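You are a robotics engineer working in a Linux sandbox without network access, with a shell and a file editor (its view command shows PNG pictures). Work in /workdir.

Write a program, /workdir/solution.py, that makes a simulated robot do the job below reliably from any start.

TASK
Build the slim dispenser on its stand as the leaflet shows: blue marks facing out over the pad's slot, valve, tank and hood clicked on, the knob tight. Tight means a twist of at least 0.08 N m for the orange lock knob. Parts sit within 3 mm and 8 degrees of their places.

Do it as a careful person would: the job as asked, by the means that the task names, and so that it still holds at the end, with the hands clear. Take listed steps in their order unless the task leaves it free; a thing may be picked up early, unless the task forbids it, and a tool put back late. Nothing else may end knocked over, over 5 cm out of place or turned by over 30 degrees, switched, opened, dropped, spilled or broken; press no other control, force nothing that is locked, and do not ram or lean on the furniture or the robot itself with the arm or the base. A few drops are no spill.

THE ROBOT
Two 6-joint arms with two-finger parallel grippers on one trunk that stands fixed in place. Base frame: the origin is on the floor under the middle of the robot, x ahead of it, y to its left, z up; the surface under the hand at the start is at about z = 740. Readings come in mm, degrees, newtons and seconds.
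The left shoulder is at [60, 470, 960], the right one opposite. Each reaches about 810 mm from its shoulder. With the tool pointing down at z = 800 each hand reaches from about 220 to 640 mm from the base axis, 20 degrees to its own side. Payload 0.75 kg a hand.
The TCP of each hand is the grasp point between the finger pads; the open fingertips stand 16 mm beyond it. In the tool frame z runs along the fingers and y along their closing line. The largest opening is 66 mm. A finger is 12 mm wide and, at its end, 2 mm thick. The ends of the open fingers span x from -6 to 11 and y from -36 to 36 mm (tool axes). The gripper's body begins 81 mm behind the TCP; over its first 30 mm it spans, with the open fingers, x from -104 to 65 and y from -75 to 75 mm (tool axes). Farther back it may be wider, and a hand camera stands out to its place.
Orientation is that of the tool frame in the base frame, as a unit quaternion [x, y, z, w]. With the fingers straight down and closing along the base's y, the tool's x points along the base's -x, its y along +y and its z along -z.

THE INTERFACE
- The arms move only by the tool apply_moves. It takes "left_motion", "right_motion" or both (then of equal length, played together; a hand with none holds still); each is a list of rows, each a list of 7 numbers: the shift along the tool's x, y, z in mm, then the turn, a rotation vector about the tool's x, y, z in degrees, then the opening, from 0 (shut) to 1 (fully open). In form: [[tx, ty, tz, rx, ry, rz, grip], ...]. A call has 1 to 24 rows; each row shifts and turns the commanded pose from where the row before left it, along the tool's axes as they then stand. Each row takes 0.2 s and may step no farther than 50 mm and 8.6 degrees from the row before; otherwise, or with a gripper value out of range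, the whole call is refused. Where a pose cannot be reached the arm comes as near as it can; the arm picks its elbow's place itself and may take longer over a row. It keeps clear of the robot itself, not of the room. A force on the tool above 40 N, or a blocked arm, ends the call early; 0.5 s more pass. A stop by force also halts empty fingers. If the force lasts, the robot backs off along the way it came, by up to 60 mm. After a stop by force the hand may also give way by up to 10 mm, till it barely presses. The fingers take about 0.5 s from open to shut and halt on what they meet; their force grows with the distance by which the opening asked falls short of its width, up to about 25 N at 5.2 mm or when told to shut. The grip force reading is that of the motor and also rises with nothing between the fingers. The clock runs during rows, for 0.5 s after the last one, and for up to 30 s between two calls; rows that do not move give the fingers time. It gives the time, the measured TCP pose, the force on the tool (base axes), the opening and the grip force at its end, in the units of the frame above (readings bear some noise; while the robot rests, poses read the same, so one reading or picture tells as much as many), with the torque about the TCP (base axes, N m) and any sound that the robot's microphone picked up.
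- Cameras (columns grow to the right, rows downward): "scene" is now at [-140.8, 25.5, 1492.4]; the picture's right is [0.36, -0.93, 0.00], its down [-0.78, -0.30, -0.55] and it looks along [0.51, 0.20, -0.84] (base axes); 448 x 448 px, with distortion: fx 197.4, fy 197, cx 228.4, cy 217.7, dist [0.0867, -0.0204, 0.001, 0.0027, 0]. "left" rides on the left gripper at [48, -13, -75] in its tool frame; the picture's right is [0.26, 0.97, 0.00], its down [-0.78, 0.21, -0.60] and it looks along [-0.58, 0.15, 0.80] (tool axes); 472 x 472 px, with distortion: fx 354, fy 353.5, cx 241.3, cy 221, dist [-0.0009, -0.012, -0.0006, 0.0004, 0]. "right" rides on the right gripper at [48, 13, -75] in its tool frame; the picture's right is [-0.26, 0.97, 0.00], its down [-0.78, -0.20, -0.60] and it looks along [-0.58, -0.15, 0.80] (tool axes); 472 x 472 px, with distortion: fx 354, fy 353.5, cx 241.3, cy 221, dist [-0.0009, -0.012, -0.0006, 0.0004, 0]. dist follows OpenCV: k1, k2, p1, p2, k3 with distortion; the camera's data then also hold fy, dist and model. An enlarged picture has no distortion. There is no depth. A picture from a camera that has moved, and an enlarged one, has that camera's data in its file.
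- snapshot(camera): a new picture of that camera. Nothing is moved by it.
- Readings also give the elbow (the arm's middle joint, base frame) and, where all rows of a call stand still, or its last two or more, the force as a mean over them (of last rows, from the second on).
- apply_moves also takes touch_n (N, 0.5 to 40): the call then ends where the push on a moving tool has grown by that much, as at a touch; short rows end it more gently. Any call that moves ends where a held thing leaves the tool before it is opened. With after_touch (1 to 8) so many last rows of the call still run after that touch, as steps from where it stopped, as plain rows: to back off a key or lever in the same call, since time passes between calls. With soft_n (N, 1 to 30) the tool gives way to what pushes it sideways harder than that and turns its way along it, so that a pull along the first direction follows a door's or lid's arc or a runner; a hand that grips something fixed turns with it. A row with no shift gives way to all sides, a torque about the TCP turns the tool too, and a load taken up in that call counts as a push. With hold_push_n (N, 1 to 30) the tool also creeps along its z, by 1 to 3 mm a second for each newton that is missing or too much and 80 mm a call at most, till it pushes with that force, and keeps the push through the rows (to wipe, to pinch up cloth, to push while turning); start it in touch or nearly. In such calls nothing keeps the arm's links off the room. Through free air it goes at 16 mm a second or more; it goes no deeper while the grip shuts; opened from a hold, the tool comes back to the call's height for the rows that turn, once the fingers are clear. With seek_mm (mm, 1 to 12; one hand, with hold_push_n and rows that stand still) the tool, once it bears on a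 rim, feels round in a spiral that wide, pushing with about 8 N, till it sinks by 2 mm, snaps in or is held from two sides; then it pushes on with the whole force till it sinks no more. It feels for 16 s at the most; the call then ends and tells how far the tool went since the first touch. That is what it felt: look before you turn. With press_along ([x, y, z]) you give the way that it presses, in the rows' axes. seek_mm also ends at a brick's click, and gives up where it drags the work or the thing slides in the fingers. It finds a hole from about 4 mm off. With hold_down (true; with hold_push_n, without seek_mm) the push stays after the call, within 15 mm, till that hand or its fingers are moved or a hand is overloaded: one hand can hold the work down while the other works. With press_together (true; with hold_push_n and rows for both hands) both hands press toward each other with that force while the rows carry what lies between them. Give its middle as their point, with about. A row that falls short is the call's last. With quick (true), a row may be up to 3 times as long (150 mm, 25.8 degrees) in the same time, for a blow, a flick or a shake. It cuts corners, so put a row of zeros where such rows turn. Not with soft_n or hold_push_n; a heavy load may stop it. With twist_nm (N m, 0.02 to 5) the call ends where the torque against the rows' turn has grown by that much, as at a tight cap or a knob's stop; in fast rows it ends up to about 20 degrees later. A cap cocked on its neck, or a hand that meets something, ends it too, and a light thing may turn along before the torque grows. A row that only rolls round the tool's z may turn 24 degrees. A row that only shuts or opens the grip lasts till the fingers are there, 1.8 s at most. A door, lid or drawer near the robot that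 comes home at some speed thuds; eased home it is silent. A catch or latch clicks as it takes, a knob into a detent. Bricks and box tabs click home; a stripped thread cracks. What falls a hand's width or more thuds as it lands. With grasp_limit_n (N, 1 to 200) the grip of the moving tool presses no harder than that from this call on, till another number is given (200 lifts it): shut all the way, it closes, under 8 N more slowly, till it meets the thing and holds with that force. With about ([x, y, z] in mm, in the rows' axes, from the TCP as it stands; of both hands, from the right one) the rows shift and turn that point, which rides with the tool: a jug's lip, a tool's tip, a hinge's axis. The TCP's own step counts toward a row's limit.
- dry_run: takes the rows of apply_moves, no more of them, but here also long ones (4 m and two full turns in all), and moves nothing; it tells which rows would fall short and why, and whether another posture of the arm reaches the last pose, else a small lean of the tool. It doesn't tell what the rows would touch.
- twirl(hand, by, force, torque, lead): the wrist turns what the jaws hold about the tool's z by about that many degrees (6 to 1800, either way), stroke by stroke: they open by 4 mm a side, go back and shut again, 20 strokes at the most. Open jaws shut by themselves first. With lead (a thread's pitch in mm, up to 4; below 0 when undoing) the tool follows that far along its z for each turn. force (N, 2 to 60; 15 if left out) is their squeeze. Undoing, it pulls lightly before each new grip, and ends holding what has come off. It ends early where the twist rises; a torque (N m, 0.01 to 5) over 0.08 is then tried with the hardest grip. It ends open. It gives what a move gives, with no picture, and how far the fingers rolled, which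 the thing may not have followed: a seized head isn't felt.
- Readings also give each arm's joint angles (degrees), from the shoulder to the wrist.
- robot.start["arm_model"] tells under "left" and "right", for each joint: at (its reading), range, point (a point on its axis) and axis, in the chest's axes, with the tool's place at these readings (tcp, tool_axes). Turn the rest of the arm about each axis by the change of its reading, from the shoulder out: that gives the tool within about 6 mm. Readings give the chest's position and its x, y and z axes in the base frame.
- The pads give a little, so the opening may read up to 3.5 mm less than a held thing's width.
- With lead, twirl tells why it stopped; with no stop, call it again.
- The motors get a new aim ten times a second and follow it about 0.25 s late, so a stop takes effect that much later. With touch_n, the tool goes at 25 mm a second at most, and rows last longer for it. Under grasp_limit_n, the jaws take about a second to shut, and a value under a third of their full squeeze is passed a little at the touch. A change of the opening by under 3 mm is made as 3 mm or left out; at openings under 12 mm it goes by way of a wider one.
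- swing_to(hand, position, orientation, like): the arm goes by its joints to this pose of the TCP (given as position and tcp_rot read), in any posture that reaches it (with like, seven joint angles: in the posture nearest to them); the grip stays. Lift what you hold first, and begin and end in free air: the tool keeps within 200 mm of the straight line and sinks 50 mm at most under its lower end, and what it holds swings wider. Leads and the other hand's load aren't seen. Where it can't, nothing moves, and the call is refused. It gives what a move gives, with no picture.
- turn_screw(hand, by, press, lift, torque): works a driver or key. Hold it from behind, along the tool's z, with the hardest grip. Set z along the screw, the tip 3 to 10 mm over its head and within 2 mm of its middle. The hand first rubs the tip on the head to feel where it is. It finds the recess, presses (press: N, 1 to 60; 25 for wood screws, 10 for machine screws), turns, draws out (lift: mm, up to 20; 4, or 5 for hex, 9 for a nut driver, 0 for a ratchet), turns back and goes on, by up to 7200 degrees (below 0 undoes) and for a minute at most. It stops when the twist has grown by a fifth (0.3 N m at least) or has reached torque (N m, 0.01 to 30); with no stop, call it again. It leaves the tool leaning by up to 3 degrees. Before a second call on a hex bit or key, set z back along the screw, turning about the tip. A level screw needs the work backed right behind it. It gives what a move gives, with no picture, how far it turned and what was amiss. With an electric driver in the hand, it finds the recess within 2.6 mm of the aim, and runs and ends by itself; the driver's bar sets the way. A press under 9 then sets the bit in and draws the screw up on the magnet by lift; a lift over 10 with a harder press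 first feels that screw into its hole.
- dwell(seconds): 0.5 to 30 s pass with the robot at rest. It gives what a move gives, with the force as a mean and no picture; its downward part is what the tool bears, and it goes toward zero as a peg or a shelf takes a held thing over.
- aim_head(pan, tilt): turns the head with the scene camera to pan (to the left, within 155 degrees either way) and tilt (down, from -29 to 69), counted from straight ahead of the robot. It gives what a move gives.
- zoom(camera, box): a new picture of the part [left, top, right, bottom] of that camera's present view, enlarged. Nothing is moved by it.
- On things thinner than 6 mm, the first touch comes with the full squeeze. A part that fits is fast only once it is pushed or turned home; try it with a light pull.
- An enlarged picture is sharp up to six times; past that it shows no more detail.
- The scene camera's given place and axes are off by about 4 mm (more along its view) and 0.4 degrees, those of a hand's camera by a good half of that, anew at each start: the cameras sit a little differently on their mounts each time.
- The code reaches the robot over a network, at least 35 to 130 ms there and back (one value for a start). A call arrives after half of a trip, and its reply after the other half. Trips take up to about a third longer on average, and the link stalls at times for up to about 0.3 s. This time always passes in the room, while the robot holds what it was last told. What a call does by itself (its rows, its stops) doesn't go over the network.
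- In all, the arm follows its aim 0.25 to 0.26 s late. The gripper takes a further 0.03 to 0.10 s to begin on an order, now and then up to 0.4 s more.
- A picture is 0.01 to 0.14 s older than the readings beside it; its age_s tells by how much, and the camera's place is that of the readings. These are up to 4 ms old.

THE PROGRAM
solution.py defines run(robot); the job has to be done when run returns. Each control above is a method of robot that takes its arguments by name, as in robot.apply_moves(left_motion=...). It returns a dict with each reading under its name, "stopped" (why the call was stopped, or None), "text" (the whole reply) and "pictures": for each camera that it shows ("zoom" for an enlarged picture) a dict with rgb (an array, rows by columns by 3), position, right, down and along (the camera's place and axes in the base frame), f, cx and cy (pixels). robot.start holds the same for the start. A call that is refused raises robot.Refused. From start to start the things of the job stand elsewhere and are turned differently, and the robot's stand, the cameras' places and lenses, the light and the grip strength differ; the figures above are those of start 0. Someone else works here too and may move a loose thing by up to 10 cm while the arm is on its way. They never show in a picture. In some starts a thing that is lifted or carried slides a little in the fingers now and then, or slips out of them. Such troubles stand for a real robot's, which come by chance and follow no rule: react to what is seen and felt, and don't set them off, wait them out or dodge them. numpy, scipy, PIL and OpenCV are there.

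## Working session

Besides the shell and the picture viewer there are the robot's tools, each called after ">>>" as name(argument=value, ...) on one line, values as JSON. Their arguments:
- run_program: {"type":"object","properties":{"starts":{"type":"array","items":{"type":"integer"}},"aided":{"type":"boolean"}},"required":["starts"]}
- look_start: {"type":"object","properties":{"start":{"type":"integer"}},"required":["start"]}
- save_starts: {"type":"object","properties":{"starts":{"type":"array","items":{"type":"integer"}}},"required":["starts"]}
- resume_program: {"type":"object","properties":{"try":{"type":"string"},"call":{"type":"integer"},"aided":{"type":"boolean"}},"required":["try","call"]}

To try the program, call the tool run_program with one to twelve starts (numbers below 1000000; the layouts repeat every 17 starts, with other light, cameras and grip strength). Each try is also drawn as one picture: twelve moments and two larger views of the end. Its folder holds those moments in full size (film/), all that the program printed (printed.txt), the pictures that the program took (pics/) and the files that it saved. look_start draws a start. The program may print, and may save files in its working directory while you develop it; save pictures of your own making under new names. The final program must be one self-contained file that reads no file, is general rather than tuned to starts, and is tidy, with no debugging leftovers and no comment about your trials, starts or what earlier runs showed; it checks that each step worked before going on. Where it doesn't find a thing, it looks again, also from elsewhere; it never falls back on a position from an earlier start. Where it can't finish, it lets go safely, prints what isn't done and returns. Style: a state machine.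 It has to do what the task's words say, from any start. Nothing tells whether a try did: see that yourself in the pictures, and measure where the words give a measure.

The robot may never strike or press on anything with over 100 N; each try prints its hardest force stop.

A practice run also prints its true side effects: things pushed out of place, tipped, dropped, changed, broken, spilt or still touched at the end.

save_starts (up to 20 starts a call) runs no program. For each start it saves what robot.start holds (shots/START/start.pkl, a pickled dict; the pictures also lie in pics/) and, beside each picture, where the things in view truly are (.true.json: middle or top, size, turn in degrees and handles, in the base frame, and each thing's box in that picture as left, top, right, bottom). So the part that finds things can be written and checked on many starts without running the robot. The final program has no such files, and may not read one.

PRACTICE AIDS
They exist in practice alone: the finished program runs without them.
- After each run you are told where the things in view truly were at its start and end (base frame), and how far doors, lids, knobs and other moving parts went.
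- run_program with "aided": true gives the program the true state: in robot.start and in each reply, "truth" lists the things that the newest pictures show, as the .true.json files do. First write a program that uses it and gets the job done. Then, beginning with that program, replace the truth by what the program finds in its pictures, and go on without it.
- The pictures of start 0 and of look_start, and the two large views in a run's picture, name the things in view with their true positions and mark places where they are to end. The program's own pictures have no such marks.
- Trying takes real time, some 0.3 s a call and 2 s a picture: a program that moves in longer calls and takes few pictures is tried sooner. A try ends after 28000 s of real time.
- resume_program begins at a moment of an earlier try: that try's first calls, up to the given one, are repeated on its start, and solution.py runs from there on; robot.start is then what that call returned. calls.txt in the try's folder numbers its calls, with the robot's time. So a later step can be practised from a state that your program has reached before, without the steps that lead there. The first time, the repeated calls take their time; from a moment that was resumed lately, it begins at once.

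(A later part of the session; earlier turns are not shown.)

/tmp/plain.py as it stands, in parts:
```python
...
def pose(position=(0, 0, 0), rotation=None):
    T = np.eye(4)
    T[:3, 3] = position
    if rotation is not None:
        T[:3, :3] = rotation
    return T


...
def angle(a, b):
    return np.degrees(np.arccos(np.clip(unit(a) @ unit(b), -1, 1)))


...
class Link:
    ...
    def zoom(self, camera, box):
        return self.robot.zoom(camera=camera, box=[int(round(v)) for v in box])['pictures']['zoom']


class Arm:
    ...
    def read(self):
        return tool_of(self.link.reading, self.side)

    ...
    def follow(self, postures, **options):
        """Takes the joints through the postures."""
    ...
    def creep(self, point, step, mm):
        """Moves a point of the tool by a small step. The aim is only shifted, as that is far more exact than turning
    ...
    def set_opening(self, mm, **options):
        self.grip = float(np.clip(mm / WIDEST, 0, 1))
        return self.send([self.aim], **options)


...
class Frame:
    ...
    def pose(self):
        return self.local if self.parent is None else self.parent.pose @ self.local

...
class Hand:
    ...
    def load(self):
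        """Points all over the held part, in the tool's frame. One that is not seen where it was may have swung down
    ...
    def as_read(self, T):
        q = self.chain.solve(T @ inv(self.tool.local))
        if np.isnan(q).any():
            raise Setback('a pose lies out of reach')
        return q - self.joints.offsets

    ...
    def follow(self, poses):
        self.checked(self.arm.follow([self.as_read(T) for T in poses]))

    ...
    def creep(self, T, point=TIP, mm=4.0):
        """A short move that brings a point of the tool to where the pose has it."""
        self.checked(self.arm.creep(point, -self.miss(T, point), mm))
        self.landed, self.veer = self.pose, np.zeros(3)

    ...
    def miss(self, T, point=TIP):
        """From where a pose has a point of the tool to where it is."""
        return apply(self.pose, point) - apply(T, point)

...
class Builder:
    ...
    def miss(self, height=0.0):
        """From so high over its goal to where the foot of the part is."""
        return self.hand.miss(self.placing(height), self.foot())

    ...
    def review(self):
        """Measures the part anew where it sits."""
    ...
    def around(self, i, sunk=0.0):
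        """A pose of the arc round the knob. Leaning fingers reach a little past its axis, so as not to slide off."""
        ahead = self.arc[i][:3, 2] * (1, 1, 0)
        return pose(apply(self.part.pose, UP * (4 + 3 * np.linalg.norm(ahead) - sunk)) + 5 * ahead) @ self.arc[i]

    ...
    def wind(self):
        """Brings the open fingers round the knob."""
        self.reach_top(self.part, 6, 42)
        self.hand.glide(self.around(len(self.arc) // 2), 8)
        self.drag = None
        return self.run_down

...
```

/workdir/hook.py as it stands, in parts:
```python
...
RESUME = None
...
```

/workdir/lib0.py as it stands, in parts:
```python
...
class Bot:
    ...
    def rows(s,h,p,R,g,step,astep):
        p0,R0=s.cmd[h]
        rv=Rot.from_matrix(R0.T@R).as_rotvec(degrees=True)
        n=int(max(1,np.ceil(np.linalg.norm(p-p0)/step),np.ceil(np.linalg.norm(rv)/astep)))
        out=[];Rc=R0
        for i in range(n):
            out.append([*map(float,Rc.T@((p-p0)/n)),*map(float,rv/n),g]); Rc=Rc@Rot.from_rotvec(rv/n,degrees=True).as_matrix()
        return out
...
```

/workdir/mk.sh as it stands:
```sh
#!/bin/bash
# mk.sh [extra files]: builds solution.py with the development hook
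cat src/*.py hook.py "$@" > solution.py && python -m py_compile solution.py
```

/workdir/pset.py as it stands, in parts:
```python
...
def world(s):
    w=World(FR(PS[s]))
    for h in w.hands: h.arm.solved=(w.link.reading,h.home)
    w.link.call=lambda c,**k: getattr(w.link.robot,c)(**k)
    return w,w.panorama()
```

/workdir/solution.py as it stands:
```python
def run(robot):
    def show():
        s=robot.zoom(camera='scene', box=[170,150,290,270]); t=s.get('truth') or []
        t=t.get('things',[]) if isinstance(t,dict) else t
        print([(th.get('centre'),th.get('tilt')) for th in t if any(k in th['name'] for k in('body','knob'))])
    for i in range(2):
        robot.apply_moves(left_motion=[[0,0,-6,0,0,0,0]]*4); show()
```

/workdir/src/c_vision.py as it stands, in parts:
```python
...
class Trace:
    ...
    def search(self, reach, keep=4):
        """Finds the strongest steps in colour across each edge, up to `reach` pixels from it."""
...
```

```bash
cd /workdir
for r in runs/072*; do n=${r##*start}; echo $r L$((n%17)) $(ls $r/ck | grep "^[0-9]*_wind" | head -1) $(grep -c "^RUN_DOWN" $r/log.txt) $(grep -c "^TIGHTEN" $r/log.txt) $(grep -c "^WIND" $r/log.txt) $(grep -c "pop" $r/log.txt); done; cat src/h_world.py
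```

```text
runs/072_start129 L10 0639_wind_knob.pkl 23 5 1 2
runs/072_start130 L11 0538_wind_knob.pkl 23 6 1 2
runs/072_start131 L12 0714_wind_knob.pkl 20 5 1 1
runs/072_start132 L13 0654_wind_knob.pkl 22 3 1 2
runs/072_start133 L14 0683_wind_knob.pkl 24 5 1 1
runs/072_start134 L15 0587_wind_knob.pkl 22 5 1 1
runs/072_start135 L16 0772_wind_knob.pkl 22 6 1 2
runs/072_start136 L0 0615_wind_knob.pkl 18 5 1 2
runs/072_start137 L1 0570_wind_knob.pkl 27 6 1 2
runs/072_start140 L4 0686_wind_knob.pkl 17 7 1 1
runs/072_start142 L6 0614_wind_knob.pkl 17 5 1 2
runs/072_start143 L7 0523_wind_knob.pkl 17 7 1 2


# --------------------------------------------------------------------------- the bench as the robot knows it

SEEN = 0.45                             # a fit with this score confirms a thing where it was expected
FOUND = 0.55                            # and with this one a thing that was searched for, or one that is easily mistaken
MISTAKABLE = ('stand', 'pad')
SCENERY = ('leaflet', 'neighbour')      # known only well enough to keep clear of them
SLIDING = np.diag([7, 1, 7, 2, 8, 2]) ** 2              # how a part may shift between the pads, in the tool's axes
TRUNK = Solid((200, 700), 0, 828, (-28, 0))


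class World:
    def __init__(self, robot):
        self.link, self.belief = Link(robot), Belief()
        self.hands = [Hand(self.link, self.belief, side) for side in ('left', 'right')]
        kinds = dict(FIXTURES, **PARTS, neighbour=NEIGHBOUR)
        self.things = {name: Thing(self.belief, name, kind) for name, kind in kinds.items()}
        self.stand = self.things['stand']
        self.head = self.outline = None

    def other(self, hand):
        return self.hands[hand is self.hands[0]]

    def known(self, without=()):
        return [thing for thing in self.things.values() if thing.found and thing not in without]

    def seat(self, part):
        return self.stand.pose @ part.kind.seat

    def astray(self, part):
        """How far the middle of a part is from where it belongs."""
        return np.linalg.norm(part.middle - apply(self.seat(part), part.shape.middle))

    def blockers(self, lens_frame, without=()):
        return [(thing.shape, thing.pose) for thing in self.known(without)] + [
            blocker for hand in self.hands for blocker in hand.blockers(lens_frame is hand.camera)]

    # ----------------------------------------------------------------------- looking

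    def doubt(self, thing, camera):
        """By how many mm a thing may lie off where a camera expects it."""
        return np.sqrt(np.linalg.eigvalsh(self.belief.between(thing, camera, thing.middle)[1][:3, :3])[-1])

    def match(self, view, frame, shape, blockers, doubt, guesses=()):
        """The best fit of a shape near to where its frame is believed to be, or to other guesses. It counts in its
        favour that much of the shape shows and in the right colours, and against it that it lies far off."""
        T, middle = frame.pose, apply(frame.pose, shape.middle)
        cover = 2 * self.belief.between(frame, view.frame, middle)[1] + doubt
        reach = 3 * np.sqrt(np.linalg.eigvalsh(cover[:3, :3])[-1])
        fits = [Fit(view, shape, guess, cover, T, blockers, (12, 8, 6, 4, 2, 2)) for guess in [T, *guesses]]
        for guess in [T, *guesses]:
            sight = apply(guess, shape.middle) - view.eye
            for _, ray in slide(view, shape, guess, reach, blockers, 3 if guess is T else 1):
                aside = np.linalg.norm(np.cross(ray, unit(apply(fits[0].pose, shape.middle) - view.eye))) * view.f
                if aside > 3 or guess is not T:
                    start = pose(ray * np.linalg.norm(sight) - sight) @ guess
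                    fits.append(Fit(view, shape, start, cover, T, blockers, (9, 6, 4, 3, 2, 2)))

        def evidence(fit):
            step = change(shape, T, fit.pose)
            support = (fit.edges * (0.3 + 0.7 * fit.paint) - 0.25) * np.sqrt(fit.share_seen + 0.01)
            return support - 0.004 * step @ np.linalg.solve(cover, step)

        return max(fits, key=evidence)

    def rematch(self, view, part, blockers, fit):
        """A better fit of a held part, if there is one that has it slid or tipped between the pads."""
        tool, ray = part.parent.pose, unit(part.middle - view.eye)
        ways = lever(part.middle - apply(tool, TIP)) @ np.kron(np.eye(2), tool[:3, :3])
        guesses = [changed(part.shape, part.pose, np.r_[ray * mm, 0, 0, 0] + ways[:, 4] * degrees)
                   for mm in (-6, 0, 6, 12, 18) for degrees in (-8, 0, 8)] + [raised(part.pose, -mm) for mm in range(3, 22, 3)]
        slid = self.match(view, part, part.shape, blockers, ways @ SLIDING @ ways.T, guesses)
        wanted = max(fit.likeness + 0.08 + 2 * max(fit.paint - slid.paint - 0.1, 0), FOUND)
        if slid.likeness < wanted or slid.share_seen < 0.6 * fit.share_seen:
            return fit
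        part.loosen(ways @ SLIDING @ ways.T, part.middle)
        return slid

    def observe(self, view, thing):
        """Measures a thing in a view. True where it shows, False where it is missing, None where one can't tell."""
        blockers = self.blockers(view.frame, [thing])
        trace = Trace(view, thing.shape, thing.pose, blockers)
        enough = 0.04 if self.doubt(thing, view.frame) < 2.5 else 0.15
        if trace.share_seen < enough or len(trace.points) < 18:
            return None
        fit = self.match(view, thing, thing.shape, blockers, spread(0.5, 0.5))
        in_hand = any(hand.held is thing and hand.camera is view.frame for hand in self.hands)
        if in_hand and fit.likeness < max(FOUND, thing.scores.get(view.frame, 0) - 0.1):
            fit = self.rematch(view, thing, blockers, fit)
        thing.scores[view.frame] = fit.likeness
        if fit.likeness < (FOUND if thing.name in MISTAKABLE else SEEN) or fit.share_seen < 0.8 * enough:
            missing = trace.share_seen > 0.5 or (in_hand and fit.likeness < 0.35)
            thing.misses += missing
            return False if missing else None
        thing.misses = 0
        self.belief.absorb(thing, view, thing.shape, fit)
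        self.check_way(view, thing, blockers, fit)
        return True

    def check_way(self, view, thing, blockers, fit):
        """Settles which way round a thing lies, where its outline leaves that open."""
        if thing.sure < 1 and thing.name in MARKS:
            self.check_mark(view, thing, blockers)
        if thing.sure < 1 and thing.name in WAISTS and view.frame is not self.head.frame:
            self.check_ends(view, thing, blockers, fit)

    def check_ends(self, view, thing, blockers, fit):
        """Turns the idea of a thing end for end where, over all close views so far, it fits better so."""
        starts = [fit.pose @ shift(z=2 * WAISTS[thing.name] + mm) @ spin(x=180) for mm in (-1.5, 0, 1.5)]
        other = max((Fit(view, thing.shape, T, spread(1.5, 3.0), blockers=blockers, reaches=(14, 10, 6, 4, 2, 2)) for T in starts), key=merit)
        if min(other.share_seen, fit.share_seen) > 0.5:
            thing.sure += 3 * (fit.likeness - other.likeness)
        if thing.sure < -0.1:
            thing.sure = -thing.sure
            thing.put(other.pose, spread(2.0, 2.0), thing.parent)

    def check_mark(self, view, thing, blockers):
        """Turns the idea of a thing round where its blue mark proves to be on the other side. Glare can hide a mark,
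        so one that has been seen is not doubted again."""
        blue, squarely = [], unit(thing.middle - view.eye) @ thing.pose[:3, 0] > 0.3
        for T in (thing.pose, thing.pose @ spin(z=180)):
            points = apply(T, MARKS[thing.name])
            uv = view.project(points)[0]
            seen = view.within(uv) & ~blocked(view.eye, points, blockers) & (unit(points[0] - view.eye) @ T[:3, 0] > 0.12)
            blue.append(agreement(view.colours(uv[seen]), 'blue', 1.0).mean() if seen.sum() > 4 else np.nan)
        thing.sure = float(blue[0] > 0.6 or blue[1] > 0.6)
        if (blue[0] < 0.1 and squarely) or blue[1] > 0.6:
            thing.put(thing.pose @ spin(z=180), spread(2.0, 2.0), thing.parent)

    def look(self, lens, things, focus=None):
        """Takes a picture of the things, or of the points in focus, and measures them in it, the best seen first.
        The stand cannot move, so a hand that misses it is not where it seems."""
        for hand in self.hands:
            hand.drift()
        margin = 4 + 2.5 * max(self.doubt(thing, lens.frame) for thing in things)
        view = lens.view(np.concatenate([thing.corners for thing in things]) if focus is None else focus, margin)
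        shown = {t: len(Trace(view, t.shape, t.pose, self.blockers(view.frame, [t]), 8.0).points) for t in things}
        seen = {thing: self.observe(view, thing) for thing in sorted(things, key=shown.get, reverse=True)}
        for hand in self.hands:
            if hand.lens is lens and seen.get(self.stand) is False:
                hand.joints.distrust()
                seen = {thing: self.observe(view, thing) for thing in sorted(seen, key=lambda thing: thing is not self.stand)}
        return seen[things[0]]

    def orient(self, hand, without):
        """Finds anew where a hand is, from the things that its camera has in sight. Tells whether there are any."""
        things = [thing for thing in self.known(without) if thing.name not in SCENERY
                  and hand.lens.covers(thing.corners, 0.6) and gap(hand.camera.pose, thing.pose)[0] < 400]
        if things:
            hand.joints.distrust()
            self.look(hand.lens, things)
        return bool(things)

    def gauge(self, hand):
        """Finds how the hand's camera sits, from where the fingers show in it."""
        wanted = 2
        for width, likeness in ((60, 0.75), (24, 0.75), (45, 0.7), (34, 0.65), (54, FOUND)):
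            hand.arm.set_opening(width)
            shape = finger_shape(hand.width)
            view = hand.lens.view(apply(hand.pose, shape.points[shape.points[:, 2] > -22]), 8)
            guesses = [hand.pose @ pose(step) for step in product((-4, 4), repeat=3)]
            fit = self.match(view, hand.tool, shape, (), spread(0.5, 0.5), guesses)
            if fit.likeness > likeness:
                self.belief.absorb(hand.tool, view, shape, fit)
                wanted -= 1
            if not wanted:
                break

    # ----------------------------------------------------------------------- finding things

    def panorama(self, pan=6):
        """A sharp picture of the whole bench from the head."""
        if self.head is None:
            self.link.call('aim_head', pan=pan, tilt=48)
            picture = self.link.snapshot('scene')
            frame = Frame(self.belief, camera_of(picture), None, np.diag([3, 3, 6, 0.35, 0.35, 0.35]) ** 2)
            self.head = Lens(self.link, 'scene', picture, frame)
        side = self.head.size // 5 + 1
        corners = [np.array([u, v]) * side + self.head.size // 2 for v in (-1, 0) for u in (-1.5, -0.5, 0.5)]
        return View(joined([self.link.zoom('scene', [*c, *(c + side)]) for c in corners]), self.head.frame)

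    def inset(self, places):
        """How far places lie inside the stand's work place or, till the stand is found, inside the bench as it shows."""
        if self.stand.found:
            local = apply(inv(self.stand.pose), places)[..., :2]
            return np.minimum(local - WORK_PLACE[0], WORK_PLACE[1] - local).min(-1)
        along = np.roll(self.outline, -1, axis=0) - self.outline
        inward = along[:, ::-1] * (-1, 1) / np.linalg.norm(along, axis=1)[:, None]
        inward *= np.sign(np.einsum('ij,ij->i', self.outline.mean(0) - self.outline, inward))[:, None]
        inside = (places[..., :2] @ inward.T - np.einsum('ij,ij->i', self.outline, inward)).min(-1)
        return np.minimum(inside, 900 - np.hypot(places[..., 0], places[..., 1]))

    def adopt(self, view, thing, fit, cover, shape=None):
        """Starts a thing anew from a fit that a search gave."""
        if fit is None or merit(fit) < FOUND:
            return False
        thing.put(fit.pose, cover)
        thing.sure, thing.scores[view.frame] = 0.0, merit(fit)
        self.belief.absorb(thing, view, shape or thing.shape, fit)
        self.check_way(view, thing, self.blockers(view.frame, [thing]), fit)
        return True

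    def seek(self, view, thing, kind=None):
        """Searches a view for a thing on the free parts of the table that it sees steeply enough, in its usual rest first."""
        def vacant(places):
            steep = view.eye[2] - places[..., 2] > 0.45 * np.linalg.norm(places - view.eye, axis=-1)
            return steep & (np.minimum(self.inset(places), self.spare(places)) > 0)

        kind, blockers = kind or thing.kind, self.blockers(view.frame, [thing])
        fits = hunt(view, kind, kind.rests[:kind.usual], vacant, blockers)[:1]
        if not fits or merit(fits[0]) < CLEAR:
            fits += hunt(view, kind, kind.rests[kind.usual:], vacant, blockers)[:1]
        return self.adopt(view, thing, max(fits, key=merit, default=None), lying_cover(20.0, 15.0), kind.shape)

    def landing(self, points, ray, steps, room, without):
        """The step along a ray at which the points first come that near to the table or to a thing."""
        moved_on = points + steps[:, None, None] * ray
        return ray * steps[np.argmax(np.minimum(self.spare(moved_on, without), moved_on[..., 2] - TABLE).min(1) < room)]

    def rummage(self, view, part):
        """Searches for a part that has fallen: askew on its seat, or turned anyhow near its last known place, also
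        on top of other things. Tells whether that gave a clearly better fit than the one there was."""
        kind, shape, without = part.kind, part.shape, [part, self.things['leaflet']]
        blockers, wanted = self.blockers(view.frame, [part]), max(part.found * part.scores.get(view.frame, 0), FOUND) + 0.1
        if wanted > 0.9:
            return False
        rays = [unit(spot - view.eye) for spot in blobs(view, kind.main, kind.size, TABLE, lambda places: True, (), 60)]
        places = [view.eye + self.landing(view.eye, ray, np.arange(100, 1500, 5.0), shape.radius / 2, without) for ray in rays]
        places = [p for p in places if np.linalg.norm((p - part.middle)[:2]) < 170 and not blocked(view.eye, p[None], blockers)[0]]
        starts = [pose(self.landing(apply(T, kind.surface), unit(place - view.eye), np.arange(-80, 120, 2.0), -3, without)) @ T
                  for place in places[:5] for T in tumbled(view, kind, place)]
        askew = product((-24, -8, 8, 24), (-24, -8, 8, 24), kind.yaws(15))
        starts += likeliest(view, shape, [changed(shape, self.seat(part) @ spin(z=z), np.array([0, 0, 8, x, y, 0])) for x, y, z in askew], 25, 30)
        fits = [Fit(view, shape, T, spread(6.0, 10.0), blockers=blockers, reaches=(9, 6, 4, 3, 2, 2)) for T in starts]
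        best = max((fit for fit in fits if merit(fit) > wanted), key=lambda fit: merit(fit) * breadth(view, shape, fit.pose) ** 0.5, default=None)
        return self.adopt(view, part, best, spread(8.0, 8.0))

    def seek_fixtures(self, view):
        if self.outline is None:
            self.outline = table_outline(view)
        if not self.stand.found:
            if not self.seek(view, self.stand):
                return
            self.things['neighbour'].put(self.stand.pose, spread(0, 0), self.stand)
        leaflet = self.things['leaflet']
        if not leaflet.found:
            starts = [self.stand.pose @ shift(200) @ spin(z=yaw) for yaw in range(-15, 16, 5)]
            fit = best_placed(view, leaflet.shape, starts, 130, self.blockers(view.frame), (20, 12, 7, 4, 2))
            if fit and fit.score > 0.3:
                leaflet.put(fit.pose, spread(0, 0), self.stand)
        for name, stored in STORED.items():
            fixture = self.things[name]
            if not fixture.found and self.seek(view, fixture, loaded(name)):
                for part, T in stored.items():
                    self.things[part].put(fixture.pose @ T, spread(0.5, 1.0), fixture)

    def seek_at(self, view, part, fixture, place):
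        """Looks for a part at a place of a fixture."""
        last, part.sure = part.pose, 0.0
        part.put(fixture.pose @ place, spread(2.5, 2.0), fixture)
        fit = self.match(view, part, part.shape, self.blockers(view.frame, [part]), spread(0.5, 0.5))
        part.scores[view.frame] = merit(fit)
        if merit(fit) > FOUND:
            self.belief.absorb(part, view, part.shape, fit)
        else:
            part.lose(last)
        return part.found

    def credible(self, lens, part):
        """Whether a find also shows clearly in a closer look, and lies where there is room for it."""
        if not self.look(lens, [part]) or part.scores[lens.frame] < FOUND:
            return False
        points = apply(part.pose, part.kind.surface)
        fitted = part.parent is not None or self.astray(part) < 25
        return fitted or min(self.spare(points, [part]).min(), self.inset(points).min()) > -4

    def scan(self, hand, part, fallen):
        """Searches all that a hand's camera sees for a part; after a doubtful find, that place is searched closely."""
        if self.stand.found and hand.lens.covers(self.stand.corners):
            self.look(hand.lens, [self.stand])
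        hand.drift()
        for closely in (False, True):
            view = hand.lens.view(part.corners, 55) if closely else hand.lens.view()
            self.search(view, [part.name], part)
            if fallen:
                self.rummage(view, part)
            if not part.found or self.credible(hand.lens, part):
                return
            part.found = False

    def search(self, view, names, due=None):
        """Checks these parts in a view and searches it for those that are not where they were. The one that is due
        may also be on its seat, and one that is kept in a rack may still be there, either way round."""
        self.seek_fixtures(view)
        parts = sorted((self.things[name] for name in names), key=lambda part: -part.shape.radius)
        for part in parts:
            part.found = part.found and self.observe(view, part) is not False
        for part in parts:
            places = [(self.stand, part.kind.seat)] * (part is due) + [
                (self.things[name], spin(z=yaw) @ stored[part.name]) for name, stored in STORED.items() if part.name in stored for yaw in (0, 180)]
            if self.stand.found and not part.found and not any(self.seek_at(view, part, *place) for place in places if place[0].found):
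                self.seek(view, part)

    # ----------------------------------------------------------------------- keeping clear

    def spare(self, points, without=(), needs=0.0):
        """The room that each point has to spare from the things on the bench, counted up to 50 mm."""
        flat = points.reshape(-1, 3)
        least = np.full(len(flat), 50.0) + needs
        for thing in self.known(without):
            near = np.nonzero(np.linalg.norm(flat - thing.middle, axis=1) < thing.shape.radius + least + 5)[0]
            for solid in thing.kind.solids if len(near) else ():
                least[near] = np.minimum(least[near], solid.distance(thing.pose, flat[near]))
        return (least - needs).reshape(points.shape[:-1])

    def clearance(self, hand, q, width, without=(), load=np.zeros((0, 3)), other_at=None):
        """Room to spare round an arm in a posture, with a load given as points in the tool's frame."""
        T = hand.at(q)
        points, needs = gripper_points(width)
        centres, radii = hand.spheres(q)
        points, needs = np.r_[apply(T, np.r_[points, load]), centres[5:12]], np.r_[needs, np.zeros(len(load)), radii[5:12]]
        spare = min(self.spare(points, without, needs).min(), (points[:, 2] - needs).min() - TABLE)
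        other = self.other(hand)
        far_centres, far_radii = other.spheres(other.q if other_at is None else other_at)
        apart = (np.linalg.norm(centres[:, None] - far_centres, axis=2) - radii[:, None] - far_radii).min() - 15
        base = apply(T, gripper_points(width)[0]) - hand.chain.shoulder
        own = np.hypot(np.hypot(base[:, 0], base[:, 1]), np.maximum(base[:, 2], 0)).min() - 125
        return min(spare, apart, own, (TRUNK.distance(np.eye(4), points) - needs).min())

    def room(self, hand):
        """Room to spare round an arm and its load where they are."""
        return self.clearance(hand, hand.q, hand.width, [hand.held], hand.load())

    def route(self, hand, goal):
        """Postures that lead to the goal, by the shortest of the ways with ample room, or else with less."""
        start, without, load = hand.q, [hand.held], hand.load()
        ends = [(hand.at(q)[:3, 3], self.clearance(hand, q, hand.width, without, load)) for q in (start, goal)]

        def passable(a, b, room, leeway):
            shares = np.linspace(0, 1, 2 * len(hand.arm.sweep(a, b, 50.0)) + 1)[1:]
            for share in sorted(shares, key=lambda s: s * 7 % 1):
                q = a + share * (b - a)
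                wanted = min([room] + [spare - leeway + 0.15 * np.linalg.norm(hand.at(q)[:3, 3] - at) for at, spare in ends])
                if self.clearance(hand, q, hand.width, without, load) < wanted:
                    return False
            return True

        def over(q):
            T = hand.at(q)
            inward = unit((hand.chain.shoulder - T[:3, 3]) * (1, 1, 0))
            lifted = [hand.posture(pose(inward * back + UP * up) @ T) for up in (40, 90, 150, 230, 300) for back in (0, 0.4 * up, up)]
            return [q] + [p for p in lifted + [hand.posture(backed(T, 60))] if p is not None]

        def length(postures):
            return sum(np.abs((b - a) * (1, 1.5, 1, 0.2, 0.3, 0.1)).sum() for a, b in zip(postures, postures[1:]))

        ways = sorted(([start, a, *via, b, goal] for a in over(start) for b in over(goal) for via in ([], [hand.home])), key=length)
        for room, leeway in ((18, 1.5), (10, 3), (4, 6)):
            legs = {}
            for way in ways:
                pairs = [(a, b) for a, b in zip(way, way[1:]) if a is not b]
                for a, b in sorted(pairs, key=lambda pair: (legs.get((id(pair[0]), id(pair[1])), True), length(pair))):
                    if (id(a), id(b)) not in legs:
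                        legs[id(a), id(b)] = passable(a, b, room, leeway)
                    if not legs[id(a), id(b)]:
                        break
                else:
                    return [b for _, b in pairs]
        raise Setback('no clear way for the %s arm' % hand.side)

    def travel(self, hand, T, check=None):
        goal = hand.posture(T)
        if goal is None:
            raise Setback('a pose lies out of reach')
        hand.swing(self.route(hand, goal), check)

    def park(self, hand):
        if np.abs(hand.q - hand.home).max() > 8:
            hand.swing(self.route(hand, hand.home))
```

```bash
cd /workdir; cat > x7.py <<'EOF'
import glob as _g
_orun = run
def run(robot):
    global RESUME
    t = robot.start['t']
    for d in _g.glob('/workdir/runs/072_start*'):
        for f in _g.glob(d + '/ck/[0-9]*_wind_knob.pkl'):
            r = _pk.load(open(f.replace('ck/', 'ck/r'), 'rb'))
            if np.allclose(r['left_position'], robot.start.get('left_position', r['left_position']), atol=1) and abs(r['t'] - t) < 3: RESUME = (d.split('/')[-1], int(f.split('/')[-1][:4]))
    _orun(robot)
def ttilt(b):
    s = b.link.robot.zoom(camera='scene', box=[120,120,340,340]); t = s.get('truth') or []
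    t = t.get('things', []) if isinstance(t, dict) else t
    k = next((th for th in t if 'knob' in th['name']), None)
    return k and (np.array(k['centre']) - b.world.stand.pose[:3, 3].round(-1)).astype(int).tolist()
def main(b):
    b.detours = 0; b.wind(); hand = b.hand; n = len(b.arc)
    print('arc', n, hand.side, 'lean', round(angle(b.arc[0][:3, 2], -UP)))
    stops = np.linspace(0, n - 1, 5).round().astype(int)
    for rep in range(3):
        here = min(range(n), key=lambda i: gap(b.arc[i], hand.pose)[1])
        hand.follow([b.around(i) for i in [*range(here, 0, -1), 0]]); b.review()
        for _ in range(2):
            if np.linalg.norm(hand.miss(b.around(0))) > 0.6: hand.creep(b.around(0))
        hand.arm.touching = True
        if rep: hand.arm.set_opening(0, grasp_limit_n=1.5)
        plan = [hand.as_read(b.around(i)) for i in range(n)]; out = []
        for s, e in zip(stops, stops[1:]):
            hand.arm.follow(plan[s + 1:e + 1]); lag = hand.miss(b.around(e))
            if rep: out.append(f'{lag} {ttilt(b)}')
            else: b.review(); out.append(f'{lag}>{hand.miss(b.around(e))}')
        print('wet' if rep else 'dry', *out, sep=' | ')
        hand.arm.set_opening(42); hand.arm.touching = False
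EOF
./mk.sh x7.py
```

```text
(no output)
```

>>> resume_program(try="072_start131", call=714, aided=true)

```text
start 131: the program ran to its end; ended at 976 s after 48 calls; force stops 0; side effects: none; picture: runs/078_start131/film.png
truly, at the start (base frame, mm): white nozzle middle [385.0, 29.0, 760.0], turned -54.0 degrees; blue pump middle [375.0, -100.0, 784.0], turned -90.0 degrees; grey push pad middle [485.0, -55.0, 775.0], turned -90.0 degrees; yellow strainer middle [293.0, 82.0, 758.0], turned -106.0 degrees; red valve middle [375.0, -150.0, 776.0], turned -90.0 degrees; dispenser tank body middle [467.0, 187.0, 768.0], turned 12.0 degrees; tank hood middle [325.0, 230.0, 757.0], turned -51.0 degrees; orange lock knob middle [448.0, 282.0, 747.0], turned -150.0 degrees
truly, at the end (base frame, mm): white nozzle middle [470.0, 90.0, 782.0], turned -69.0 degrees; blue pump middle [470.0, 90.0, 812.0], turned -54.0 degrees; grey push pad middle [429.0, 90.0, 807.0], turned -90.0 degrees; yellow strainer middle [470.0, 90.0, 920.0], turned -165.0 degrees; dispenser tank body middle [470.0, 90.0, 853.0], turned -91.0 degrees; tank hood middle [470.0, 90.0, 936.0], turned -91.0 degrees; orange lock knob middle [470.0, 90.0, 957.0], turned -50.0 degrees; dispenser leaflet middle [695.0, 79.0, 873.0], turned -89.0 degrees; light switch rocker middle [835.0, -50.0, 1193.0], turned to 7.0 degrees (shut -7.0, open 7.0)
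truly, parts that move: light switch rocker turns from -7 (shut) to 7 (open) degrees: 7 at the start, 7 to 7 on the way, 7 at the end
arc 31 left lean 25
dry | [ 0.5 -1.1  0.7]>[ 1.1 -0.7  0.5] | [ 1.7 -0.1  0.5]>[ 1.7 -0.5  0.2] | [ 0.9 -1.4  0.8]>[ 1.3 -1.6  0.9] | [ 1.4 -1.8 -0.4]>[ 1.2 -1.3 -0.2]
wet | [-0.4 -1.8 -3.1] [0, -2, 218] | [ 0.3 -0.6 -3.2] [1, -1, 218] | [ 0.1  0.2 -1.7] [0, 0, 219] | [ 0.   0.7 -3. ] [0, 0, 218]
wet | [-0.5 -1.1 -0.3] [0, -1, 217] | [ 0.7 -0.5 -0.2] [1, 0, 217] | [ 0.5  0.7 -0.3] [0, 1, 217] | [-0.1  0.2 -0.6] [0, 0, 217]
catches 2 twists [] strokes 0 0
```

>>> resume_program(try="072_start136", call=615, aided=true)

```text
start 136: the program ran to its end; ended at 784 s after 48 calls; force stops 0; side effects: none; picture: runs/079_start136/film.png
truly, at the start (base frame, mm): white nozzle middle [514.0, 60.0, 760.0], turned 84.0 degrees; blue pump middle [325.0, -100.0, 784.0], turned -90.0 degrees; grey push pad middle [435.0, -55.0, 775.0], turned -90.0 degrees; yellow strainer middle [294.0, 137.0, 758.0], turned -11.0 degrees; red valve middle [325.0, -150.0, 776.0], turned -90.0 degrees; dispenser tank body middle [354.0, 383.0, 768.0], turned -151.0 degrees; tank hood middle [439.0, 263.0, 757.0], turned 47.0 degrees; orange lock knob middle [500.0, 157.0, 747.0], turned 177.0 degrees; dispenser leaflet middle [639.0, 90.0, 873.0], turned -90.0 degrees
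truly, at the end (base frame, mm): grey push pad middle [379.0, 90.0, 807.0], turned -90.0 degrees; dispenser tank body middle [420.0, 90.0, 853.0], turned -91.0 degrees; tank hood middle [420.0, 90.0, 936.0], turned 89.0 degrees; orange lock knob middle [420.0, 90.0, 957.0], turned -94.0 degrees; dispenser leaflet middle [639.0, 90.0, 873.0], turned -90.0 degrees; light switch rocker middle [785.0, -50.0, 1193.0], turned to 7.0 degrees (shut -7.0, open 7.0)
truly, parts that move: light switch rocker turns from -7 (shut) to 7 (open) degrees: 7 at the start, 7 to 7 on the way, 7 at the end
arc 37 left lean 0
dry | [ 1.  -1.1  0.4]>[ 1.5 -0.8 -0.1] | [ 1.8 -0.3 -0.3]>[ 1.6 -0.6 -0. ] | [ 1.6 -1.7  0.3]>[ 1.2 -2.2  0.1] | [ 0.8 -2.2 -0.7]>[ 0.9 -1.9 -0.8]
wet | [0.6 0.4 1.6] [2, -1, 217] | [ 0.9 -0.3  1.2] [2, -2, 217] | [ 0.7 -0.1  1. ] [1, -2, 217] | [0.6 0.3 1.2] [0, -2, 217]
wet | [1.2 0.5 1.1] [1, 0, 217] | [ 2.2 -0.1  0.1] [2, 0, 217] | [0.9 1.  0.1] [1, 1, 217] | [ 0.9  0.2 -0.2] [1, 0, 217]
catches 2 twists [] strokes 0 0
```

>>> resume_program(try="072_start130", call=538, aided=true)

```text
start 130: the program crashed; ended at 584 s after 0 calls; force stops 0; side effects: none; picture: runs/080_start130/film.png
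truly, at the start (base frame, mm): white nozzle middle [545.0, -143.0, 760.0], turned 88.0 degrees; blue pump middle [375.0, -250.0, 784.0], turned -90.0 degrees; grey push pad middle [485.0, -205.0, 775.0], turned -90.0 degrees; yellow strainer middle [405.0, -155.0, 758.0], turned -65.0 degrees; red valve middle [375.0, -300.0, 776.0], turned -90.0 degrees; dispenser tank body middle [341.0, 50.0, 768.0], turned -78.0 degrees; tank hood middle [573.0, 224.0, 757.0], turned 52.0 degrees; orange lock knob middle [477.0, 91.0, 747.0], turned -106.0 degrees; blue cartridge middle [450.0, 420.0, 772.0], turned -90.0 degrees; dispenser leaflet middle [689.0, -60.0, 873.0], turned -90.0 degrees
truly, at the end (base frame, mm): grey push pad middle [429.0, -60.0, 807.0], turned -90.0 degrees; dispenser tank body middle [470.0, -60.0, 852.0], turned -90.0 degrees; tank hood middle [470.0, -60.0, 935.0], turned 90.0 degrees; orange lock knob middle [470.0, -60.0, 956.0], turned -70.0 degrees; dispenser leaflet middle [689.0, -60.0, 873.0], turned -90.0 degrees
truly, parts that move: light switch rocker turns from -7 (shut) to 7 (open) degrees: 7 at the start, 7 to 7 on the way, 7 at the end
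Traceback (most recent call last):
  File "solution.py", line 2829, in run
    _orun(robot)
    ~~~~~^^^^^^^
  File "solution.py", line 2809, in run
    b = _B[0] = Builder(robot)
                ~~~~~~~^^^^^^^
  File "solution.py", line 2089, in __init__
    self.world, self.refusal = World(robot), robot.Refused
                               ~~~~~^^^^^^^
  File "solution.py", line 1386, in __init__
    self.hands = [Hand(self.link, self.belief, side) for side in ('left', 'right')]
                  ~~~~^^^^^^^^^^^^^^^^^^^^^^^^^^^^^^
  File "solution.py", line 1174, in __init__
    picture = link.robot.start['pictures'][side]
              ~~~~~~~~~~~~~~~~~~~~~~~~~~~~^^^^^^
KeyError: 'left'
```

```bash
cd /workdir; python - <<'EOF'
import glob,re
for r in sorted(glob.glob('runs/072*'))[:12]:
    L=open(r+'/log.txt').read().split('\n'); rows=[]; cur=None
    for l in L:
        if l.startswith('RUN_DOWN'):
            h=float(l.split('[')[1].split()[1]); cur=dict(h=h,M=[],w=[],yaw=None); rows.append(cur)
        elif l[:1].isupper(): cur=None
        elif cur is not None:
            m=re.search(r'knob\((\d+), (-?\d+), (\d+), \S+ (-?\d+)\)',l)
            if m: cur['yaw']=int(m[4])
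            m=re.search(r' w([\d.]+) M(-?[\d.]+)',l)
            if m and float(m[1])<35 and 'grasp' not in l: cur['M'].append(float(m[2])); cur['w'].append(float(m[1]))
    print(r[5:],len(rows))
    print('   ',' '.join(f"{c['h']:.1f}/{c['yaw']}/"+','.join(f'{100*m:.0f}' for m in c['M']) for c in rows[-10:-1]), '| w', min(min(c['w']) for c in rows if c['w']), max(max(c['w']) for c in rows if c['w']))
EOF
```

```text
072_start129 23
    3.1/180/9 2.8/63/3 2.5/-55/6 2.1/-173/9 1.7/73/3 1.4/-16/3 1.2/-72/9 0.9/None/10 0.9/None/5 | w 26.2 26.9
072_start130 23
    3.0/154/8,6 2.7/46/0,8 2.3/-78/4,6 1.9/157/8,3 1.7/35/7,10 1.5/-51/11,7 1.1/None/9,8 1.0/-52/7,6 1.0/None/10,13 | w 26.4 26.8
072_start131 20
    3.2/-144/7,3 2.7/67/4,6 2.3/-80/6,6 2.0/133/4,8 1.6/-14/10,8 1.2/-96/7,7 1.0/-97/10,7 0.9/-98/5,6 0.9/-100/3,6 | w 26.2 26.9
072_start132 22
    3.2/23/5,5 2.9/-106/8,7 2.5/125/4,8 2.1/-4/7,7 1.8/-120/8,6 1.5/138/9,6 1.3/132/8,9 1.2/131/10,8 1.1/130/11,11 | w 26.2 27.0
072_start133 24
    1.3/-170/10,3 0.9/59/5,4 0.6/-58/10,7 0.3/-169/8,6 -0.0/None/9,8 -0.1/None/7,11 -0.5/-172/13,11 -0.6/None/7,2 -0.5/None/6,9 | w 26.3 26.8
072_start134 22
    2.3/-38/3,8 2.0/-144/3,4 1.7/89/8,6 1.3/-37/6,5 1.0/-164/7,7 0.6/67/8,13 0.2/35/8,6 0.1/32/10,7 -0.3/31/6,7 | w 26.2 27.0
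072_start135 22
    2.2/-177/4,4 2.0/58/1,5 1.6/-52/6,5 1.3/179/-1,7 0.9/51/7,7 0.5/-78/5,5 0.3/-137/6,12 0.1/-138/7,8 0.1/None/10,7 | w 26.4 27.1
072_start136 18
    5.0/-83/6,4 4.5/99/6,5 4.0/-81/4,9 3.5/100/3,8 3.0/-79/3,7 2.5/-161/8,5 2.3/None/5,6 2.2/-162/11,11 2.1/None/5,12 | w 26.5 26.9
072_start137 27
    1.7/119/4 1.4/21/2 1.2/-76/9 0.9/-171/7 0.7/100/5 0.4/10/6 0.2/-58/5 -0.1/None/6 -0.0/None/8 | w 26.5 26.9
072_start140 17
    4.5/96/4,6 4.0/-81/9,4 3.5/100/2,6 3.1/-77/6,4 2.6/105/5,6 2.1/-72/5,7 1.6/-94/6,7 1.5/-97/8,7 1.4/None/3,4 | w 26.5 26.9
072_start142 17
    4.6/-70/10,8 4.0/113/7,8 3.5/-63/9,6 3.0/120/7,6 2.6/-58/9,4 2.0/122/6,10 1.5/107/9,10 1.4/106/7,8 1.4/None/12,9 | w 26.3 26.9
072_start143 17
    4.6/-50/6,4 4.2/131/7,2 3.6/-49/5,3 3.2/131/8,4 2.8/-49/6,4 2.3/131/1,11 1.9/119/5,7 1.7/None/7,10 1.7/118/3,5 | w 26.4 27.0
```

```bash
cd /workdir; python - <<'EOF'
import glob,re,numpy as np
n=0; ej=[]; R=[]
for r in sorted(glob.glob('runs/0[67]*')):
    try: L=open(r+'/log.txt').read().split('\n')
    except: continue
    st=None; rows=[]; winds=0
    for l in L:
        if l[:1].isupper():
            st=l.split()[0]; winds+=st=='WIND'
            if st=='RUN_DOWN': rows.append([float(l.split('[')[1].split()[1]),None])
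        if st in('RUN_DOWN','TIGHTEN') and 'left the tool' in l: ej.append((r[5:],st,len(rows)))
        m=re.search(r'knob\((\d+), (-?\d+), (\d+), \S+ (-?\d+)\)',l)
        if m and st=='RUN_DOWN': rows[-1][1]=int(m[4])
    if len(rows)>10 and winds==1:
        n+=1; h=np.array([x[0] for x in rows]); y=[x[1] for x in rows]
        for i in range(1,len(y)): y[i]=y[i] if y[i] is not None else y[i-1]
        y=np.array([v or 0 for v in y]); d=(-np.diff(y))%360; d=np.where(d>300,d-360,d)
        R.append((r[5:],h,d))
print(n,ej)
import pickle; pickle.dump(R,open('/tmp/R.pkl','wb'))
for r,h,d in R[-14:]: print(r,h[1],h[2],h[-1],round(h[2]-h[-1],1),d.sum(),np.median(d),d[-6:].tolist())
EOF
```

```text
52 [('064_start70', 'RUN_DOWN', 18), ('065_start82', 'RUN_DOWN', 4), ('065_start83', 'RUN_DOWN', 21), ('065_start88', 'RUN_DOWN', 26), ('066_start98', 'RUN_DOWN', 18), ('069_start104', 'RUN_DOWN', 19), ('069_start111', 'RUN_DOWN', 18), ('070_start117', 'RUN_DOWN', 13), ('070_start122', 'RUN_DOWN', 26)]
070_start127 7.3 7.0 1.4 5.6 2191 179.0 [180, 179, 1, 1, 0, 0]
070_start128 6.4 6.4 0.5 5.9 2014 113.0 [114, 113, 5, 2, 1, 0]
072_start129 6.5 6.2 0.9 5.3 2232 118.0 [114, 89, 56, 0, 0, 0]
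072_start130 6.6 6.5 1.0 5.5 2212 122.5 [122, 86, 0, 1, 0, 0]
072_start131 6.2 6.1 0.9 5.2 2260 147.0 [147, 82, 1, 1, 2, 0]
072_start132 6.9 6.8 1.0 5.8 2030 129.0 [116, 102, 6, 1, 1, 0]
072_start133 5.5 5.2 -0.5 5.7 1972 127.0 [0, 0, 3, 0, 0, 0]
072_start134 6.1 5.8 -0.0 5.8 2129 127.0 [127, 129, 32, 3, 1, 0]
072_start135 6.0 5.6 0.1 5.5 2298 125.0 [128, 129, 59, 1, 0, 0]
072_start136 7.4 7.6 2.1 5.5 2322 178.0 [179, 82, 0, 1, 0, 0]
072_start137 5.7 5.6 -0.1 5.7 2218 97.5 [89, 90, 68, 0, 0, 0]
072_start140 7.3 7.0 1.4 5.6 2257 177.0 [178, 177, 22, 3, 0, 0]
072_start142 7.5 7.1 1.4 5.7 2054 177.0 [178, 180, 15, 1, 0, 0]
072_start143 7.2 6.8 1.6 5.2 2042 176.0 [180, 180, 12, 0, 1, 0]
```

```bash
cd /workdir; for r in 064_start70 065_start82 065_start83 065_start88 066_start98 069_start104 069_start111 070_start117 070_start122; do echo $r; grep -A6 "M-\?[0-9].*left the tool" runs/$r/log.txt | grep "^  t\|TRUE" | head -4 | sed 's/at\[.*F/F/' | cut -c1-150; done; cat > solution.py <<'EOF'
def run(robot):
    def show():
        s=robot.zoom(camera='scene', box=[170,150,290,270]); t=s.get('truth') or []
        t=t.get('things',[]) if isinstance(t,dict) else t
        print([(th.get('centre'),th.get('tilt')) for th in t if any(k in th['name'] for k in('body','knob'))])
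    robot.apply_moves(left_motion=[[0,0,-12,0,0,0,0]]*5); show(); robot.dwell(seconds=1); show()
EOF
```

```text
064_start70
  t1084 l24 F[-0.3 -0.2  0.6] w13.9 M0.02  stopped in row 24 (left hand): the held thing left the tool; the commanded pose is now the measured one 
  t1085 l1 F[-3.   1.3 -0.5] w41.8 M-0.01   
  t1087 l6 F[-0.6 -0.1 -1. ] w41.8 M-0.01   
  t1088 l1 F[-0.4 -0.6 -1.5] w41.8    
065_start82
  t852 l23 F[-0.4  0.1  0.4] w26.2 M-0.06  stopped in row 11 (left hand): the held thing left the tool; the commanded pose is now the measured one 
  t853 l1 F[-0.2  1.2  0.3] w42.2 M-0.03   
  t855 l7 F[ 1.1 -1.4 -1.4] w42.2 M0.01   
  t857 l1 F[ 1.   0.1 -0.4] w42.2    
065_start83
  t967 l24 F[ 1.4 -1.6  0.5] w0.0 M0.00  stopped in row 16 (left hand): the held thing left the tool; the commanded pose is now the measured one 
  t968 l1 F[ 0.4 -0.6 -0.5] w42.0 M-0.02   
  t970 l7 F[-0.1 -0.3 -1.9] w42.0 M0.01   
  t971 l1 F[-0.2 -0.2 -2.4] w42.0    
065_start88
  t1032 r20 F[-1.5 -1.3  1.1] w0.0 M-0.01  stopped in row 20 (right hand): the held thing left the tool; the commanded pose is now the measured one 
  t1033 r1 F[1.7 2.2 0.3] w42.1 M0.00   
  t1035 r7 F[4.  5.8 0.6] w42.1 M0.07   
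  t1036 r1 F[3.4 5.5 1. ] w42.1    
066_start98
  t973 r24 F[-2.  -0.5  2.4] w16.6 M-0.07  stopped in row 23 (right hand): the held thing left the tool; the commanded pose is now the measured one 
  t974 r1 F[-0.8  0.   0.1] w42.2 M0.03   
  t976 r7 F[ 0.3  0.1 -2.1] w42.2 M-0.04   
  t978 r1 F[ 0.4  0.9 -1.5] w42.2    
069_start104
  t1013 l24 F[-0.3 -0.7  2.7] w15.0 M-0.01  stopped in row 16 (left hand): the held thing left the tool; the commanded pose is now the measured one 
  t1014 l1 F[ 0.9  0.1 -0.2] w42.0 M-0.05   
  t1015 l6 F[ 2.4 -3.2 -0.2] w42.0 M0.04   
  t1017 l1 F[ 2.6 -3.5 -0.1] w42.0    
069_start111
  t1325 l24 F[-1.2  2.   0.9] w26.7 M-0.07  stopped in row 7 (left hand): the held thing left the tool; the commanded pose is now the measured one 
  t1326 l1 F[-1.3  1.3  0.2] w41.6 M-0.01   
  t1328 l6 F[-0.2  0.8 -1.9] w41.6 M-0.01   
  t1330 l1 F[ 0.5 -0.5 -1.5] w41.6    
070_start117
  t905 l24 F[-1.   3.4 -0.2] w26.4 M-0.04  stopped in row 5 (left hand): the held thing left the tool; the commanded pose is now the measured one 
  t906 l1 F[-1.3  2.6 -1.2] w42.5 M-0.04   
  t907 l6 F[ 1.  -1.1 -1.8] w42.5 M0.01   
  t909 l1 F[ 1.8 -2.  -1.6] w42.5    
070_start122
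  t1060 l18 F[ 1.7 -1.9  0.9] w4.3 M0.00  stopped in row 18 (left hand): the held thing left the tool; the commanded pose is now the measured one 
  t1061 l1 F[-0.3  0.3 -1.2] w42.5 M0.02   
  t1063 l7 F[ 5.9 -4.2  0.8] w42.5 M0.03   
  t1068 l16 F[1.9 0.1 0.4] w42.5    
```

>>> resume_program(try="073_start148", call=908, aided=true)

```text
start 148: the program ran to its end; ended at 1204 s after 4 calls; force stops 0; side effects: none; picture: runs/081_start148/film.png
truly, at the start (base frame, mm): white nozzle middle [385.0, 29.0, 760.0], turned -54.0 degrees; blue pump middle [375.0, -100.0, 784.0], turned -90.0 degrees; grey push pad middle [485.0, -55.0, 775.0], turned -90.0 degrees; yellow strainer middle [293.0, 82.0, 758.0], turned -106.0 degrees; red valve middle [375.0, -150.0, 776.0], turned -90.0 degrees; dispenser tank body middle [467.0, 187.0, 768.0], turned 12.0 degrees; tank hood middle [325.0, 230.0, 757.0], turned -51.0 degrees; orange lock knob middle [448.0, 282.0, 747.0], turned -150.0 degrees; dispenser leaflet middle [695.0, 79.0, 873.0], turned -89.0 degrees
truly, at the end (base frame, mm): grey push pad middle [429.0, 90.0, 807.0], turned -90.0 degrees; dispenser tank body middle [470.0, 90.0, 853.0], turned -90.0 degrees; tank hood middle [470.0, 90.0, 936.0], turned -90.0 degrees; orange lock knob middle [470.0, 90.0, 952.0], turned 106.0 degrees; dispenser leaflet middle [695.0, 79.0, 873.0], turned -89.0 degrees; light switch rocker middle [835.0, -50.0, 1193.0], turned to 7.0 degrees (shut -7.0, open 7.0)
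truly, parts that move: light switch rocker turns from -7 (shut) to 7 (open) degrees: 7 at the start, 7 to 7 on the way, 7 at the end
[([470.0, 91.0, 853.0], 1), ([469.0, 92.0, 952.0], 1)]
[([470.0, 90.0, 853.0], 0), ([470.0, 90.0, 952.0], 0)]
```

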